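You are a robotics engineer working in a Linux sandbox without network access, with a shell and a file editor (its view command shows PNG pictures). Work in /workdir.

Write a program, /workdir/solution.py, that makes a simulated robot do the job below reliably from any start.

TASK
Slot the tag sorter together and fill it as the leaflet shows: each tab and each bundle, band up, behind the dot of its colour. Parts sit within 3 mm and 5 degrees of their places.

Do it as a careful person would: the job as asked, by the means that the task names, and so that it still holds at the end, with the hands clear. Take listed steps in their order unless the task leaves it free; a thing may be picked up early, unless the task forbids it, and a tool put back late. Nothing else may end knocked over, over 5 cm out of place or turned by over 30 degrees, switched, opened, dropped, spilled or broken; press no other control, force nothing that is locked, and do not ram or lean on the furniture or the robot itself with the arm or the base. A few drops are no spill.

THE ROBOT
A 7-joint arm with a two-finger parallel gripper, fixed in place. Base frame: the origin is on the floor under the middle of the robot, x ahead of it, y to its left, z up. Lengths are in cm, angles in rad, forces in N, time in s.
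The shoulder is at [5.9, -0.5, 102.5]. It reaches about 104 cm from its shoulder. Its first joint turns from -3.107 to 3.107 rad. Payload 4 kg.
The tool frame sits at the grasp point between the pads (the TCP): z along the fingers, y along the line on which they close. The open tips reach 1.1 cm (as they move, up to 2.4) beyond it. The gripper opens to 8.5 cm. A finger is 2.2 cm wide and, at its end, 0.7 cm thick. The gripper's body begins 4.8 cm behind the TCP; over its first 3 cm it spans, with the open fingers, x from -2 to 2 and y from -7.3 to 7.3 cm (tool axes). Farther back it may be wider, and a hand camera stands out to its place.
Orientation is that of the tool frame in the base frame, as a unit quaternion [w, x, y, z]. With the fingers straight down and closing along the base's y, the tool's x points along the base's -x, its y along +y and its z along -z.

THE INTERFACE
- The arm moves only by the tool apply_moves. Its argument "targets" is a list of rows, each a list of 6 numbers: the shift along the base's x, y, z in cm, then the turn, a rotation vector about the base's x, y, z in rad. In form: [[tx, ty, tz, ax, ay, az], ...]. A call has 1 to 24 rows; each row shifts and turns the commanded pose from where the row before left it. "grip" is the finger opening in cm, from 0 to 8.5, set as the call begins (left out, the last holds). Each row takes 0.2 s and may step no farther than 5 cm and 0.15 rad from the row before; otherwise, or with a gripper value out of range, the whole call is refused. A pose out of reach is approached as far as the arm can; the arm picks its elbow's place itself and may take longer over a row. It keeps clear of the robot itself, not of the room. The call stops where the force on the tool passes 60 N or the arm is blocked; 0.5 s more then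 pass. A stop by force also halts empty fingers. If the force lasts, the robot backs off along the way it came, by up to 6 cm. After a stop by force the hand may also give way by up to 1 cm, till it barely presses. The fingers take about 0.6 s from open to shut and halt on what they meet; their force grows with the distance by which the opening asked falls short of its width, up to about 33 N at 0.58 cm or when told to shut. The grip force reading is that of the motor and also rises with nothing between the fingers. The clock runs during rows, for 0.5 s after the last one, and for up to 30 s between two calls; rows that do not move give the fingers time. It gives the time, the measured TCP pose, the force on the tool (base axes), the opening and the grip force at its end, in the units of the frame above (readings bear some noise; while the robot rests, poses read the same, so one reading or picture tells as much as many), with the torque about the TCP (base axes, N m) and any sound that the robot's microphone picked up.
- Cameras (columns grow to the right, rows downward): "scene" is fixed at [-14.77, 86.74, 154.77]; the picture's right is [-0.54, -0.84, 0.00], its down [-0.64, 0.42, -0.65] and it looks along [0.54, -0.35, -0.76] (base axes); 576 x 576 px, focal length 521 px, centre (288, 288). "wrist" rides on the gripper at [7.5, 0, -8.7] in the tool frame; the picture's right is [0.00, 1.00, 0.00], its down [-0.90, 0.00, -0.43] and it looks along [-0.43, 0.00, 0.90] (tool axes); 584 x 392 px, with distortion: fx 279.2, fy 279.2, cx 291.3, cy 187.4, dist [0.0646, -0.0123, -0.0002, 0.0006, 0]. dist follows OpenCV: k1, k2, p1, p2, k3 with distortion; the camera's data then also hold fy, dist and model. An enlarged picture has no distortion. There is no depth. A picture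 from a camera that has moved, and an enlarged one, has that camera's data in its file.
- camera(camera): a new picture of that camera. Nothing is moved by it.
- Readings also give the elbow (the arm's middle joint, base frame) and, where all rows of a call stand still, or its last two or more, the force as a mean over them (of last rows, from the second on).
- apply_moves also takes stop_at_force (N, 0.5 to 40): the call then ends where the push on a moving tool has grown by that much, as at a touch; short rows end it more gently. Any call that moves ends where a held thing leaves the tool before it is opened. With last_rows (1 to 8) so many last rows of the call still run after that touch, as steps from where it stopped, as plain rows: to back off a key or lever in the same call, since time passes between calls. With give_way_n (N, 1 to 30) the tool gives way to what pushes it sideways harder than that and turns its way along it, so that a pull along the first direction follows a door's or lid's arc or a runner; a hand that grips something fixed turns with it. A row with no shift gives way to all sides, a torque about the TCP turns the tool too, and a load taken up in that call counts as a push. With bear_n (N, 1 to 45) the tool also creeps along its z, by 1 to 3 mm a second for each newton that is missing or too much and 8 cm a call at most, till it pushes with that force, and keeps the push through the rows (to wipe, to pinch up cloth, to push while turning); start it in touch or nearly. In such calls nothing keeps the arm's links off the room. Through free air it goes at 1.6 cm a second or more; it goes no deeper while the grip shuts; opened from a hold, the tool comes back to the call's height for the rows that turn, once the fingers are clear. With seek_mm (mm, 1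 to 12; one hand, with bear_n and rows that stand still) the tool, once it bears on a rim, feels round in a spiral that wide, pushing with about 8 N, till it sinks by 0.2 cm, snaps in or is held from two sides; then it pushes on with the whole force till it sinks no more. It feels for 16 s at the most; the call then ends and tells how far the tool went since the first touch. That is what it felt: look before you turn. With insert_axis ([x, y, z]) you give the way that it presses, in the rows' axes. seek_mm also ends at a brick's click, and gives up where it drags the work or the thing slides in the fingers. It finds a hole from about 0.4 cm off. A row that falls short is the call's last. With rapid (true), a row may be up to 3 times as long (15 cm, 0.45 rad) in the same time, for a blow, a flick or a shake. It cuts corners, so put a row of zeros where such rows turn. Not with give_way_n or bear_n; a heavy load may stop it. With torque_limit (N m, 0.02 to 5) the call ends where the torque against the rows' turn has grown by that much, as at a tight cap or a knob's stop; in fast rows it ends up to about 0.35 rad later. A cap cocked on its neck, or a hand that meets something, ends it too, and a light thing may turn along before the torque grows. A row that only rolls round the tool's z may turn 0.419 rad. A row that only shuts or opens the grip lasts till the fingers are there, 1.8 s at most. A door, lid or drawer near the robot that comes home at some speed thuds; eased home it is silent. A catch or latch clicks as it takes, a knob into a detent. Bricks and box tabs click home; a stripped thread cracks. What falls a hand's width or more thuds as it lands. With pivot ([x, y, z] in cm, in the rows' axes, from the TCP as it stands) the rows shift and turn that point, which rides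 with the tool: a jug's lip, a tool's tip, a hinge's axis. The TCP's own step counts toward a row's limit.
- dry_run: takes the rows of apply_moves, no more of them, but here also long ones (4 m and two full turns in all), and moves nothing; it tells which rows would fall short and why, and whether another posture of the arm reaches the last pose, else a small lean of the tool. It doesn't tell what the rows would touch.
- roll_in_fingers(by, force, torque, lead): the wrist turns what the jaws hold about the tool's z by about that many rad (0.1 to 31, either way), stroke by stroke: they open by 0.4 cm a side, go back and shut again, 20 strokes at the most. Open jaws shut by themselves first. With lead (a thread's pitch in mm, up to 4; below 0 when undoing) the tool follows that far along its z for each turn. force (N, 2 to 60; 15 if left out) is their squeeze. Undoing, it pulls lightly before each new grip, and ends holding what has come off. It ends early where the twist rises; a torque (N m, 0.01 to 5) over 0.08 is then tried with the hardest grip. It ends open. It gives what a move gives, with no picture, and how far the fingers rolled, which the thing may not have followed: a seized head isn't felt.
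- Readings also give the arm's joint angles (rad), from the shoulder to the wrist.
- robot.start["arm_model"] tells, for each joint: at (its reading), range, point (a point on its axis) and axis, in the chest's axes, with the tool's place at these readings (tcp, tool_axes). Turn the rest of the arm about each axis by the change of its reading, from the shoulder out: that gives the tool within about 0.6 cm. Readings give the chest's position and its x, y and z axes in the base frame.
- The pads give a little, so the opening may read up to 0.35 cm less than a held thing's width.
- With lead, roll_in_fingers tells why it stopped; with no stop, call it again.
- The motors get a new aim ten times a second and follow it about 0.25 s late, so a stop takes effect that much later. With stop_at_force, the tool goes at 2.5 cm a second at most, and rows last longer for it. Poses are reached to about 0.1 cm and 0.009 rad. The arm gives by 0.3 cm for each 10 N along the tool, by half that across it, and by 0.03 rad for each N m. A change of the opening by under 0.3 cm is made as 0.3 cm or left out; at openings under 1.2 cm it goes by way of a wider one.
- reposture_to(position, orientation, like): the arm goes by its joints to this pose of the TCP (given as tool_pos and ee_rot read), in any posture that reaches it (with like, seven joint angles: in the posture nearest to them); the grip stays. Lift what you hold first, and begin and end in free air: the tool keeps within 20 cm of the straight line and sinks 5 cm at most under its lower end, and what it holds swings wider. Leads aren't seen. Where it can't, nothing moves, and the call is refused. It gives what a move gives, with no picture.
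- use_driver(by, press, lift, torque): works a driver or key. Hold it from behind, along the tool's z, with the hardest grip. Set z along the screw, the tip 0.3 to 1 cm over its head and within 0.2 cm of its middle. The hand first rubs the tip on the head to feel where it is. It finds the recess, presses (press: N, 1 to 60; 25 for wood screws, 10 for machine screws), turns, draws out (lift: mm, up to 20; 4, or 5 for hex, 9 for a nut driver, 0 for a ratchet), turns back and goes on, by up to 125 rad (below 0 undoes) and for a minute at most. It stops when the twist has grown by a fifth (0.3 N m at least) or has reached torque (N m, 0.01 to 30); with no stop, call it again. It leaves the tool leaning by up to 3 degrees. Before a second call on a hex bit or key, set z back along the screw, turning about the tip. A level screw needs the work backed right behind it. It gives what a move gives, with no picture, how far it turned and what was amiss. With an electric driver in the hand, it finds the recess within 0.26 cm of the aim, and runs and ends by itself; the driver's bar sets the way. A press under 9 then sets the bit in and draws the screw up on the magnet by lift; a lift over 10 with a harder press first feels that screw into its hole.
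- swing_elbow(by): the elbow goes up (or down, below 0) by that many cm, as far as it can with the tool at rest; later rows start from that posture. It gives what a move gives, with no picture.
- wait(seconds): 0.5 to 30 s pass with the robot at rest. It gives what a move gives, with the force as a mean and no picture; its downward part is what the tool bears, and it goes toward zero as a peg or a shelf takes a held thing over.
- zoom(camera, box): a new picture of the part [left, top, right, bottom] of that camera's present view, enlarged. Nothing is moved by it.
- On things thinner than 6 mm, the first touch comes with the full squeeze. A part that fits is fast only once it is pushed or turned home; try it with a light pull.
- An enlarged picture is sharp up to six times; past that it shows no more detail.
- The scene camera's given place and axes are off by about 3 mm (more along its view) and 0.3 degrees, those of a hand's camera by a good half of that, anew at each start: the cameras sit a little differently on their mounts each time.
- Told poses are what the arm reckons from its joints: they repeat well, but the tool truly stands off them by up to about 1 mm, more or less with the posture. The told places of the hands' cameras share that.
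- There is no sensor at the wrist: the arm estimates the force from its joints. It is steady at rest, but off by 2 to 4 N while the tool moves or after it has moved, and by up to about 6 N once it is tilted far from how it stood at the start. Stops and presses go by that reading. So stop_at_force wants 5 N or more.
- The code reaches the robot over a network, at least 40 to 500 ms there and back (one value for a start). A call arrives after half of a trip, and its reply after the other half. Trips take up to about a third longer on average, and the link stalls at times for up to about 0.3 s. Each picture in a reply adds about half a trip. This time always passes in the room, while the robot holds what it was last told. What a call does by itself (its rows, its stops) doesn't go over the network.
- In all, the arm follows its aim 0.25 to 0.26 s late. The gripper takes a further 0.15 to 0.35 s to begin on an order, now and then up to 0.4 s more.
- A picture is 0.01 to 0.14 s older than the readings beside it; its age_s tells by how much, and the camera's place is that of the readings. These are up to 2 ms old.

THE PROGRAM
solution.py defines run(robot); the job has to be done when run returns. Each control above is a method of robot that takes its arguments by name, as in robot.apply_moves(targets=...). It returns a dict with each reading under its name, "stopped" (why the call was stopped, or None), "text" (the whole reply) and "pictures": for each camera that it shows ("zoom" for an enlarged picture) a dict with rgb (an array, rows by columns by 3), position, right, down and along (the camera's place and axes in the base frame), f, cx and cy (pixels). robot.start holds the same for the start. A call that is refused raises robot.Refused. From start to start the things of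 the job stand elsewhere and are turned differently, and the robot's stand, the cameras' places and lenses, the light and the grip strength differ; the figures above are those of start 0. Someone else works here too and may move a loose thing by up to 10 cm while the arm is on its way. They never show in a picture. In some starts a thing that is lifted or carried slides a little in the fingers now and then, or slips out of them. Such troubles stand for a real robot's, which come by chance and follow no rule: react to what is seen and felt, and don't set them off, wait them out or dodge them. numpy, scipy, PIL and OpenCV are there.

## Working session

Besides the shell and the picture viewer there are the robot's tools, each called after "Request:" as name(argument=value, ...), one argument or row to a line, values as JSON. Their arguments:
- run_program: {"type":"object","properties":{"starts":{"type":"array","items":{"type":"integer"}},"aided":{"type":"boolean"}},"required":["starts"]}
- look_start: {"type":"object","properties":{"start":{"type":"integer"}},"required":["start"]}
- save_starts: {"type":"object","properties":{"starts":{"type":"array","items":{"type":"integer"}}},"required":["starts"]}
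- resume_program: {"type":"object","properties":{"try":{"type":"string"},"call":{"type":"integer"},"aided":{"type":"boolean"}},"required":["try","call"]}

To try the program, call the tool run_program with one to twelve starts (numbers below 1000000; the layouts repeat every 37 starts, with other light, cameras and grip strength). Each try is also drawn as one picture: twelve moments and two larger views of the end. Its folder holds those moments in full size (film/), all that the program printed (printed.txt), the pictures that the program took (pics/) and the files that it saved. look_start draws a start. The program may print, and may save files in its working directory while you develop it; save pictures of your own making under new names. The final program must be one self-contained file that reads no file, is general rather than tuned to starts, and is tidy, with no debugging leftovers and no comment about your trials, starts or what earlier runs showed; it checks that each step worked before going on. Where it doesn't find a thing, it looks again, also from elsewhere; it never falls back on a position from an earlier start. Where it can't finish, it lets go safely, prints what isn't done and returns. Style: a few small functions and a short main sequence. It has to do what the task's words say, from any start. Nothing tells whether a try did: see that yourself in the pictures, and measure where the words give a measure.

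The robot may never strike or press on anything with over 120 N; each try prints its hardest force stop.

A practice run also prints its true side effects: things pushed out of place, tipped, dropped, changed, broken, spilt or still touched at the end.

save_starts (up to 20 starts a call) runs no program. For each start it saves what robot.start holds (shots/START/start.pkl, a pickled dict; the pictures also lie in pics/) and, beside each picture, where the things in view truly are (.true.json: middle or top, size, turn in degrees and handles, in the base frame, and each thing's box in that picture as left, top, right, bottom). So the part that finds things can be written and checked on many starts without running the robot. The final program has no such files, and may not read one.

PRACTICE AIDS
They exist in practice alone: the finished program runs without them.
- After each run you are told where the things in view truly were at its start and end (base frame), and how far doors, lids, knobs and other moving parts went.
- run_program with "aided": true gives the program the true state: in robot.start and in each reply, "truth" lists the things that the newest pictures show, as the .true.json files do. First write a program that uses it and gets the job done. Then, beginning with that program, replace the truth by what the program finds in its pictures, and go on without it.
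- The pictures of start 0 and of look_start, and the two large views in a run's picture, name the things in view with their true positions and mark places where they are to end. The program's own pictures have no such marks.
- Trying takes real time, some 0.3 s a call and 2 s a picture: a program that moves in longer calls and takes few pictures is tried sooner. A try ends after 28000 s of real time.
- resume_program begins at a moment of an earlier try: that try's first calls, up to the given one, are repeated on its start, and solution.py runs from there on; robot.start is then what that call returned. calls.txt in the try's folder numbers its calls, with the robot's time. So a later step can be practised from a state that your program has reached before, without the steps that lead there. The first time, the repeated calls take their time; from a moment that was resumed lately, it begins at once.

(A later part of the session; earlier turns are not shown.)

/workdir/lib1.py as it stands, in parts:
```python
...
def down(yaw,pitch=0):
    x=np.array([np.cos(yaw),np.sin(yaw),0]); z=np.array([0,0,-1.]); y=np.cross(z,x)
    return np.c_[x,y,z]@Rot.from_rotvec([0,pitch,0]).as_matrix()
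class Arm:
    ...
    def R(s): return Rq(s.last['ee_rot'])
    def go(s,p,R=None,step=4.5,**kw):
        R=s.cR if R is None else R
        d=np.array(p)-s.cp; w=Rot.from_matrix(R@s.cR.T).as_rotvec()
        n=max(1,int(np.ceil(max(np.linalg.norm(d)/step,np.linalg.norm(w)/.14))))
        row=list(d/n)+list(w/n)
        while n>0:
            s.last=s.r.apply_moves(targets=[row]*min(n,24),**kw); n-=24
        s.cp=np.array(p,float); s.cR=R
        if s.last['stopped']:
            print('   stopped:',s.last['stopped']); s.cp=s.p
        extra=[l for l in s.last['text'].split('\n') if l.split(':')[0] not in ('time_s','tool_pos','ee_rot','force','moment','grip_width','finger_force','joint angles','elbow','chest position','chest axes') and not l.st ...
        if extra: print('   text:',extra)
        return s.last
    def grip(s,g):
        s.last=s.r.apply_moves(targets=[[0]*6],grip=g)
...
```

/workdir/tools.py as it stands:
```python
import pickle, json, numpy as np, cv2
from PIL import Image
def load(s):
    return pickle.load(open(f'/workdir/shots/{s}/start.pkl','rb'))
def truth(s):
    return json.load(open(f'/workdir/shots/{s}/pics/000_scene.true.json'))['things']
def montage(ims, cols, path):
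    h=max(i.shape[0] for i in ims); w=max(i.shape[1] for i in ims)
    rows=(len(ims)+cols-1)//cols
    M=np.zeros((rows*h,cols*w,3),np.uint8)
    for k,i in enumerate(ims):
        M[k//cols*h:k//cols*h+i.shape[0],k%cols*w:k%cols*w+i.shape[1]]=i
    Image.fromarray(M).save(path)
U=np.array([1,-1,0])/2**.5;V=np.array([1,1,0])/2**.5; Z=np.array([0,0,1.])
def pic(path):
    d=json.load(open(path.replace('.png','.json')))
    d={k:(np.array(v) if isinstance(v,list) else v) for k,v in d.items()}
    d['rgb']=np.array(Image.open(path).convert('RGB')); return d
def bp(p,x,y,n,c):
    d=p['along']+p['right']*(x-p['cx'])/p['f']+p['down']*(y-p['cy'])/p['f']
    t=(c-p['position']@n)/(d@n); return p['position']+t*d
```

```bash
cd /workdir; grep -v "stopped: stopped in row" runs/008*/printed.txt | sed 's/the force on the tool changed by as much as was asked; the commanded pose now lies on the row.s line, as far along as the tool got/F/; s/\[-\?0.00[0-9]\?, 0.[39].*$//' | grep -v " at \| lift\| open" | cut -c1-110 | head -88; python3 -c "
from tools import *
import glob
f=sorted(glob.glob('runs/008*/pics/*.png'))[2:]
montage([np.array(Image.open(x).convert('RGB')) for x in f],2,'tmp/m1.png')"
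```

```text
 grip [ 0.03  7.98 79.6 ] F [ 0.42  1.13 -4.  ] M [-0.18, 0.2, -0.16] 0.39 22.2 9.6 [0.0, 0.383, 0.924, -0.002
 hover [-0.02 -1.84 81.99] F [ 0.71  1.7  -3.5 ] M [-0.04, 0.22, -0.14] 0.39 21.8 15.2 [0.0, 0.383, 0.924, 0.0
   text: ["stopped in row 7: F"]
 down [ 0.06 -1.89 80.86] F [ 2.33  0.78 -1.3 ] M [-0.11, 0.38, -0.04] 0.39 22.1 17.9 
 down2 [ 0.01 -1.89 80.6 ] F [ 2.47 -1.77  7.4 ] M [-0.36, 0.19, 0.05] 0.39 22.4 19.6 
 grip [-0.06 11.97 79.66] F [ 0.14  1.13 -2.2 ] M [0.06, 0.13, -0.18] 0.39 22.6 29.0 
 hover [-0.05  1.95 81.99] F [1.34 2.76 0.5 ] M [-0.11, 0.41, -0.22] 0.39 22.1 35.1 
   text: ["stopped in row 7: F"]
 down [-0.04  1.88 80.66] F [ 1.98  0.   -0.9 ] M [0.26, 0.28, -0.08] 0.39 22.5 37.6 
 down2 [-0.04  1.9  80.65] F [ 3.04 -3.89 12.  ] M [0.05, 0.28, -0.08] 0.39 21.9 39.3 
 grip [-24.78  -9.47  80.25] F [ 0.42  0.99 -2.6 ] M [-0.22, 0.29, -0.14] 0.39 22.3 48.4 
 hover [-16.57   0.07  86.98] F [ 1.84  3.68 -1.2 ] M [-0.03, 0.45, -0.15] 0.39 22.1 56.6 
   text: ["stopped in row 15: F"]
 down [-16.5   -0.02  82.04] F [ 1.77  4.03 -1.4 ] M [-0.31, 0.52, -0.21] 0.39 21.9 61.3 
 down2 [-16.53   0.    82.03] F [ 3.68 -0.14 10.7 ] M [-0.45, 0.5, -0.24] 0.39 21.9 62.9 
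 grip [-24.82  -5.08  80.12] F [-1.48  1.2  -2.7 ] M [-0.18, 0.29, -0.09] 0.39 22.4 72.0 
 hover [-10.03   0.12  86.95] F [-0.64  1.48 -0.4 ] M [-0.05, 0.04, 0.0] 0.39 22.3 79.4 
   text: ["stopped in row 11: F"]
 down [-9.94  0.07 83.81] F [ 0.64  2.76 -4.1 ] M [-0.28, 0.39, -0.02] 0.39 22.1 82.5 
 down2 [-9.96  0.07 83.06] F [ 0.21  1.34 -2.1 ] M [-0.06, 0.22, -0.06] 0.39 22.0 84.3 
 grip [-24.88  -0.68  80.22] F [ 0.35  1.2  -0.5 ] M [-0.26, 0.19, -0.13] 0.39 21.8 93.4 [0.0, 0.383, 0.924, -
 hover [-3.34  0.14 87.1 ] F [ 1.77  1.77 -1.5 ] M [0.08, 0.39, -0.16] 0.39 22.4 100.8 
   text: ["stopped in row 15: F"]
 down [-3.37  0.08 82.  ] F [ 1.84  2.4  -1.5 ] M [-0.03, 0.47, -0.15] 0.39 21.5 104.9 
 down2 [-3.38  0.09 82.  ] F [ 3.25 -1.7  11.4 ] M [-0.17, 0.5, -0.15] 0.39 22.4 106.5 
 grip [-33.47  -9.49  80.17] F [-0.14  1.7  -0.8 ] M [-0.3, 0.5, -0.39] 0.39 21.9 115.8 [0.0, 0.383, 0.924, -0
 hover [ 3.36  0.08 87.02] F [0.57 3.39 0.2 ] M [-0.17, 0.32, -0.06] 0.39 22.4 123.3 
   text: ["stopped in row 15: F"]
 down [ 3.29  0.04 81.94] F [ 2.69  2.12 -0.8 ] M [0.13, 0.54, -0.03] 0.39 22.3 127.5 
   text: ["stopped in row 4: F"]
 down2 [ 3.3   0.06 81.93] F [ 2.4  2.4 -1.4] M [-0.04, 0.48, -0.08] 0.39 22.1 129.5 
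 grip [-33.38  -5.1   80.26] F [1.2  2.62 0.5 ] M [-0.31, 0.43, -0.19] 0.39 22.4 140.0 
 hover [ 9.87  0.   86.98] F [ 0.64  1.48 -0.4 ] M [-0.09, 0.34, -0.1] 0.39 22.0 147.7 [0.0, 0.924, 0.383, 0.0
   text: ["stopped in row 15: F"]
 down [ 9.86 -0.03 82.02] F [ 0.57  1.41 -2.4 ] M [-0.02, 0.18, -0.22] 0.39 22.1 151.7 [0.0, 0.924, 0.383, -0.
   text: ["stopped in row 4: F"]
 down2 [ 9.86 -0.03 82.02] F [ 0.71  1.56 -1.5 ] M [-0.08, 0.29, -0.27] 0.39 22.3 153.8 [0.0, 0.924, 0.383, -0
 grip [-33.45  -0.76  80.16] F [1.91 2.62 0.4 ] M [0.01, 0.56, -0.26] 0.39 21.9 162.6 
 hover [16.45 -0.12 86.9 ] F [ 0.14  1.7  -1.3 ] M [-0.22, 0.32, -0.1] 0.39 21.6 170.8 
   text: ["stopped in row 15: F"]
 down [16.45 -0.03 81.94] F [ 2.12  0.42 -0.9 ] M [0.02, 0.2, -0.15] 0.39 22.4 174.9 
 down2 [16.45 -0.03 81.93] F [ 1.48 -1.2  11.8 ] M [-0.2, 0.38, -0.15] 0.39 21.9 176.6 
 grip [-12.97  -9.49  79.2 ] F [ 0.35  1.48 -3.5 ] M [-0.13, 0.32, -0.19] 0.86 26.0 185.7 
 hover [-6.6  -1.92 85.97] F [ 1.63  1.91 -2.  ] M [0.04, 0.43, -0.12] 0.86 25.6 191.4 
   text: ["stopped in row 10: F"]
 down [-6.56 -1.85 83.39] F [ 1.7   1.13 -1.6 ] M [0.09, 0.42, -0.03] 0.86 25.5 194.7 
   text: ["stopped in row 4: F"]
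 down2 [-6.53 -1.81 83.4 ] F [ 1.56  1.7  -2.1 ] M [0.07, 0.37, -0.1] 0.86 26.1 196.6 
 grip [-6.57 -9.58 79.19] F [-1.06  2.76 -0.7 ] M [-0.42, 0.32, -0.2] 0.86 25.4 204.0 
 hover [ 6.56 -1.92 85.93] F [-0.07  1.06  0.  ] M [0.04, 0.12, 0.06] 0.86 25.4 209.9 
   text: ["stopped in row 10: F"]
 down [ 6.57 -1.9  83.4 ] F [1.34 3.32 0.  ] M [-0.27, 0.33, -0.1] 0.86 26.1 212.8 
   text: ["stopped in row 4: F"]
 down2 [ 6.57 -1.87 83.4 ] F [-1.63  2.33 -0.3 ] M [-0.34, -0.01, -0.01] 0.86 26.1 214.5 
 grip [ 0.01 -9.57 79.23] F [ 0.64  5.02 -2.6 ] M [-0.35, 0.43, -0.19] 0.86 26.0 221.8 
 hover [13.2  -2.01 85.95] F [ 2.12  1.41 -0.4 ] M [0.17, 0.27, -0.1] 0.86 25.6 227.9 [0.0, 0.383, 0.924, -0.0
   text: ["stopped in row 6: F"]
 down [13.17 -1.92 84.76] F [0.42 1.41 0.  ] M [-0.09, 0.33, -0.06] 0.86 25.7 230.0 [0.0, 0.383, 0.924, 0.002]
   text: ["stopped in row 4: F"]
 down2 [13.18 -1.88 84.76] F [2.55 1.84 0.  ] M [-0.05, 0.52, -0.13] 0.86 25.4 231.7 
 grip [ 6.54 -9.57 79.15] F [ 2.33  3.32 -1.6 ] M [0.0, 0.54, -0.09] 0.86 26.0 238.9 [0.0, 0.382, 0.924, -0.00
 hover [-13.1   -2.01  85.93] F [1.63 2.47 0.2 ] M [-0.06, 0.41, -0.19] 0.86 25.8 245.7 
   text: ["stopped in row 10: F"]
 down [-13.06  -1.89  83.32] F [ 0.85  1.84 -0.2 ] M [-0.06, 0.28, -0.11] 0.86 26.3 248.5 
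   text: ["stopped in row 4: F"]
 down2 [-13.06  -1.97  83.34] F [-0.35  1.2  -0.5 ] M [-0.02, 0.13, -0.14] 0.86 25.8 250.3 
 grip [12.85 -9.49 79.16] F [-1.48  2.62 -3.3 ] M [-0.46, 0.12, -0.2] 0.86 25.4 261.3 
 hover [-0.09 -1.91 85.93] F [ 2.19  2.9  -1.2 ] M [0.07, 0.62, -0.11] 0.86 26.3 267.4 
   text: ["stopped in row 10: F"]
 down [-0.13 -1.84 83.35] F [ 1.13  3.39 -0.6 ] M [-0.11, 0.4, -0.08] 0.86 26.3 270.2 
   text: ["stopped in row 4: F"]
 down2 [-0.13 -1.84 83.35] F [ 2.12  2.83 -1.3 ] M [0.11, 0.44, -0.07] 0.86 25.5 272.1 
 grip [25.22 -9.63 83.99] F [ 2.26  1.27 -0.8 ] M [0.08, 0.51, -0.24] 1.99 25.8 280.1 
 hover [13.2  -0.08 92.48] F [ 1.98  3.11 -1.6 ] M [-0.31, 0.62, -0.31] 1.99 25.7 286.2 
   text: ["stopped in row 6: F"]
 down [13.27 -0.02 91.33] F [ 3.39  1.7  -3.  ] M [0.1, 0.48, -0.19] 1.99 26.1 288.8 [0.0, 0.383, 0.924, -0.00
   text: ["stopped in row 4: F"]
 down2 [13.22 -0.02 91.32] F [ 2.47  1.06 -1.2 ] M [0.09, 0.39, -0.28] 1.99 25.5 290.4 
 grip [25.17 -4.   84.01] F [ 1.84  1.7  -1.4 ] M [0.05, 0.49, -0.01] 1.99 26.1 298.0 
 hover [ 6.62 -0.01 92.44] F [ 1.7  -1.84 -3.6 ] M [0.57, 0.04, -0.02] 1.99 26.1 304.2 
   text: ["stopped in row 20: F"]
 down [ 6.6  -0.03 85.79] F [-0.14  0.42 -2.5 ] M [-0.14, 0.21, -0.05] 1.99 25.6 309.0 
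   text: ["stopped in row 4: F"]
 down2 [ 6.6  -0.03 85.79] F [-0.28  0.42 -1.7 ] M [-0.18, 0.16, -0.04] 1.99 26.1 310.6 
 grip [33.88 -9.54 83.94] F [ 1.7  2.4 -1.9] M [-0.17, 0.54, -0.19] 1.99 26.0 318.5 
 hover [ 0.04 -0.01 92.58] F [ 0.78  3.04 -2.5 ] M [-0.11, 0.39, -0.21] 1.99 25.7 325.1 [0.0, 0.384, 0.924, 0.
   text: ["stopped in row 19: F"]
 down [ 0.08 -0.01 85.74] F [ 2.05  0.64 -0.2 ] M [0.14, 0.3, 0.09] 1.99 25.0 329.8 [0.0, 0.383, 0.924, 0.001]
```

View /workdir/tmp/m1.png

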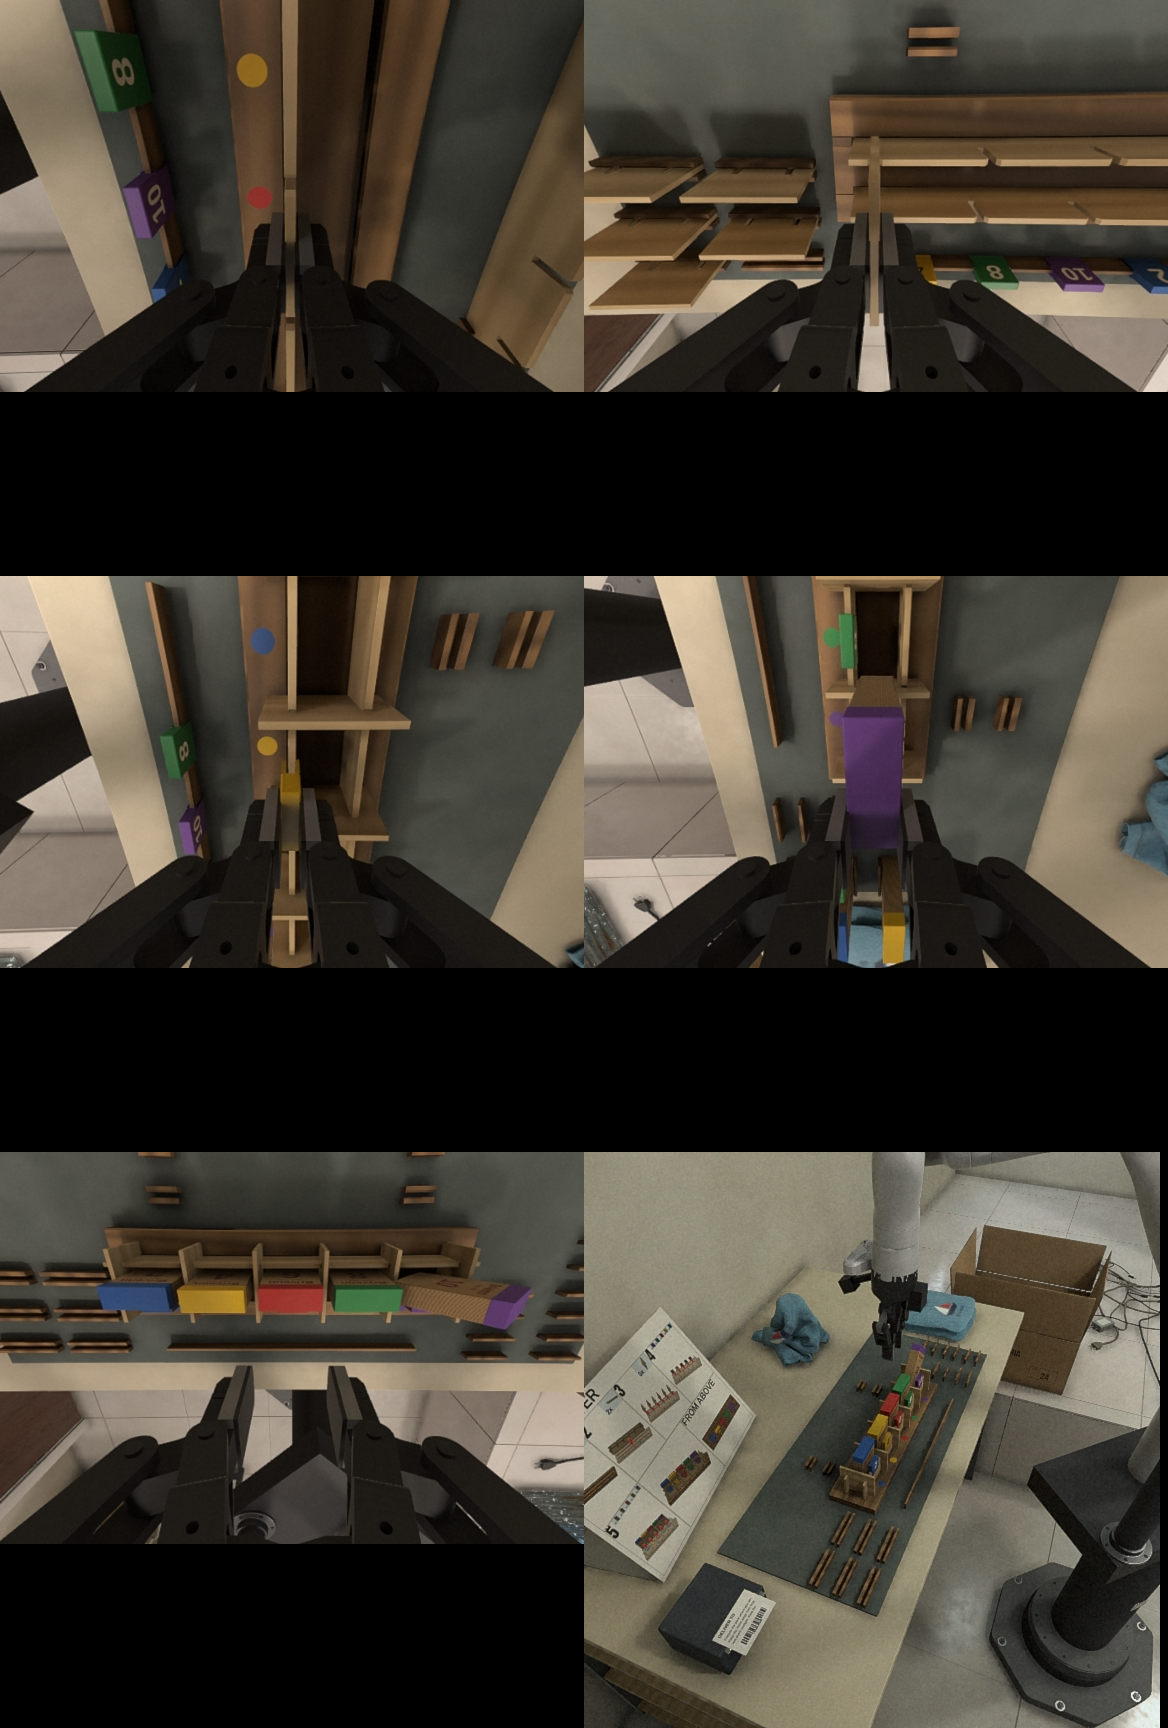

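```bash
cd /workdir
cat > explore.py <<'E'
def run(robot):
    a=Arm(robot)
    t=robot.start['truth']
    U=np.array([1,-1,0])/2**.5;V=np.array([1,1,0])/2**.5; Z=np.array([0,0,1.]); B=np.array([U,V,Z])
    w=np.mean([np.array(t[0]['centre'])-8*V,np.array(t[1]['centre'])-12*V],0); w[2]=0
    def K(u,v,z): return w+u*U+v*V+z*Z
    a.go(K(0,0,98),down(np.radians(135)))
    robot.camera(camera='scene')
    st={'held':None,'prev':None,'rel':None}
    orig=a.go
    def go(*x,**k):
        r=orig(*x,**k); T=r['truth']
        if st['prev'] is not None and len(T)==len(st['prev']):
            for i,(p,q) in enumerate(zip(st['prev'],T)):
                if i!=st['held'] and (np.linalg.norm(np.array(p['centre'])-q['centre'])>.35 or abs(p['tilt']-q['tilt'])>3):
                    print('MOVED',r['time_s'],q['name'],B@(p['centre']-w),'->',B@(q['centre']-w),q['yaw'],q['tilt'],'tool',B@(a.p-w))
        if st['held'] is not None:
            q=T[st['held']]; rel=a.R.T@(q['centre']-a.p)
            if st['rel'] is not None and (np.linalg.norm(rel-st['rel'])>.22 or q['tilt']>2): print('SLID',r['time_s'],q['name'],st['rel'],'->',rel,q['yaw'],q['tilt'],r['grip_width'],'tool',B@(a.p-w))
            st['rel']=rel
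        st['prev']=T; return r
    a.go=go
    def move(i,h,depth,op,dst,top1,lift,yaw1=135,F=12):
        q=a.last['truth'][i]
        a.go(np.r_[q['centre'][:2],max(q['foot_top_z'][1]+8,a.cp[2])],down(np.radians(135)),grip=op)
        q=a.last['truth'][i]; y=(q['yaw']-45)%180+45
        if y>190: y-=180
        zg=q['foot_top_z'][1]-depth+2.4; c=q['centre'][:2]
        a.go(np.r_[c,zg+3],down(np.radians(y)))
        a.go(np.r_[c,zg],stop_at_force=10); a.grip(0); st['held']=i; st['rel']=None
        a.go(np.r_[c,zg+3],step=1)
        z1=top1-depth+2.4
        a.go(np.r_[c,z1+lift+4]); a.go(K(*dst,z1+lift+4),down(np.radians(yaw1))); a.go(K(*dst,z1+lift))
        if a.last['grip_width']<.2: print('LOST',q['name']); st['held']=None; return
        a.go(K(*dst,z1-.8),step=.4,stop_at_force=F)
        if abs(a.p[2]-z1)>.3: print('HIGH',q['name'],a.p[2]-z1)
        a.grip(op); a.go(a.cp+Z*7); st['held']=None
    a.go(K(0,0,97))
    T=a.last['truth']; print([x['name'] for x in T])
    k=j=0
    order=['blue','yellow','red','green','purple']
    for i,x in enumerate(T):
        if 'wall' in x['name']: move(i,5,2.4,2,(0,-1.9+3.8*j),80.6,1.5); j+=1
        if 'divider' in x['name']: move(i,5.6,2.4,2,(-16.5+6.6*k,0),82,5,45); k+=1
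    for i,x in enumerate(T):
        if 'tab' in x['name']: move(i,3.2,1.2,2.2,(-13.2+6.6*order.index(x['name'].split()[0]),-1.9),82.4,2.5)
    for i,x in enumerate(T):
        if 'bundle' in x['name']: move(i,9,2,3.4,(-13.2+6.6*order.index(x['name'].split()[0]),0),85.4,7)
E
sed -e "s/print('   stopped:',s.last\['stopped'\]); //" -e "s/if extra: print/extra=[e for e in extra if 'as much as was asked' not in e]\n        if extra: print/" lib1.py > lib2.py; cat lib2.py explore.py > solution.py
```

```text
(no output)
```

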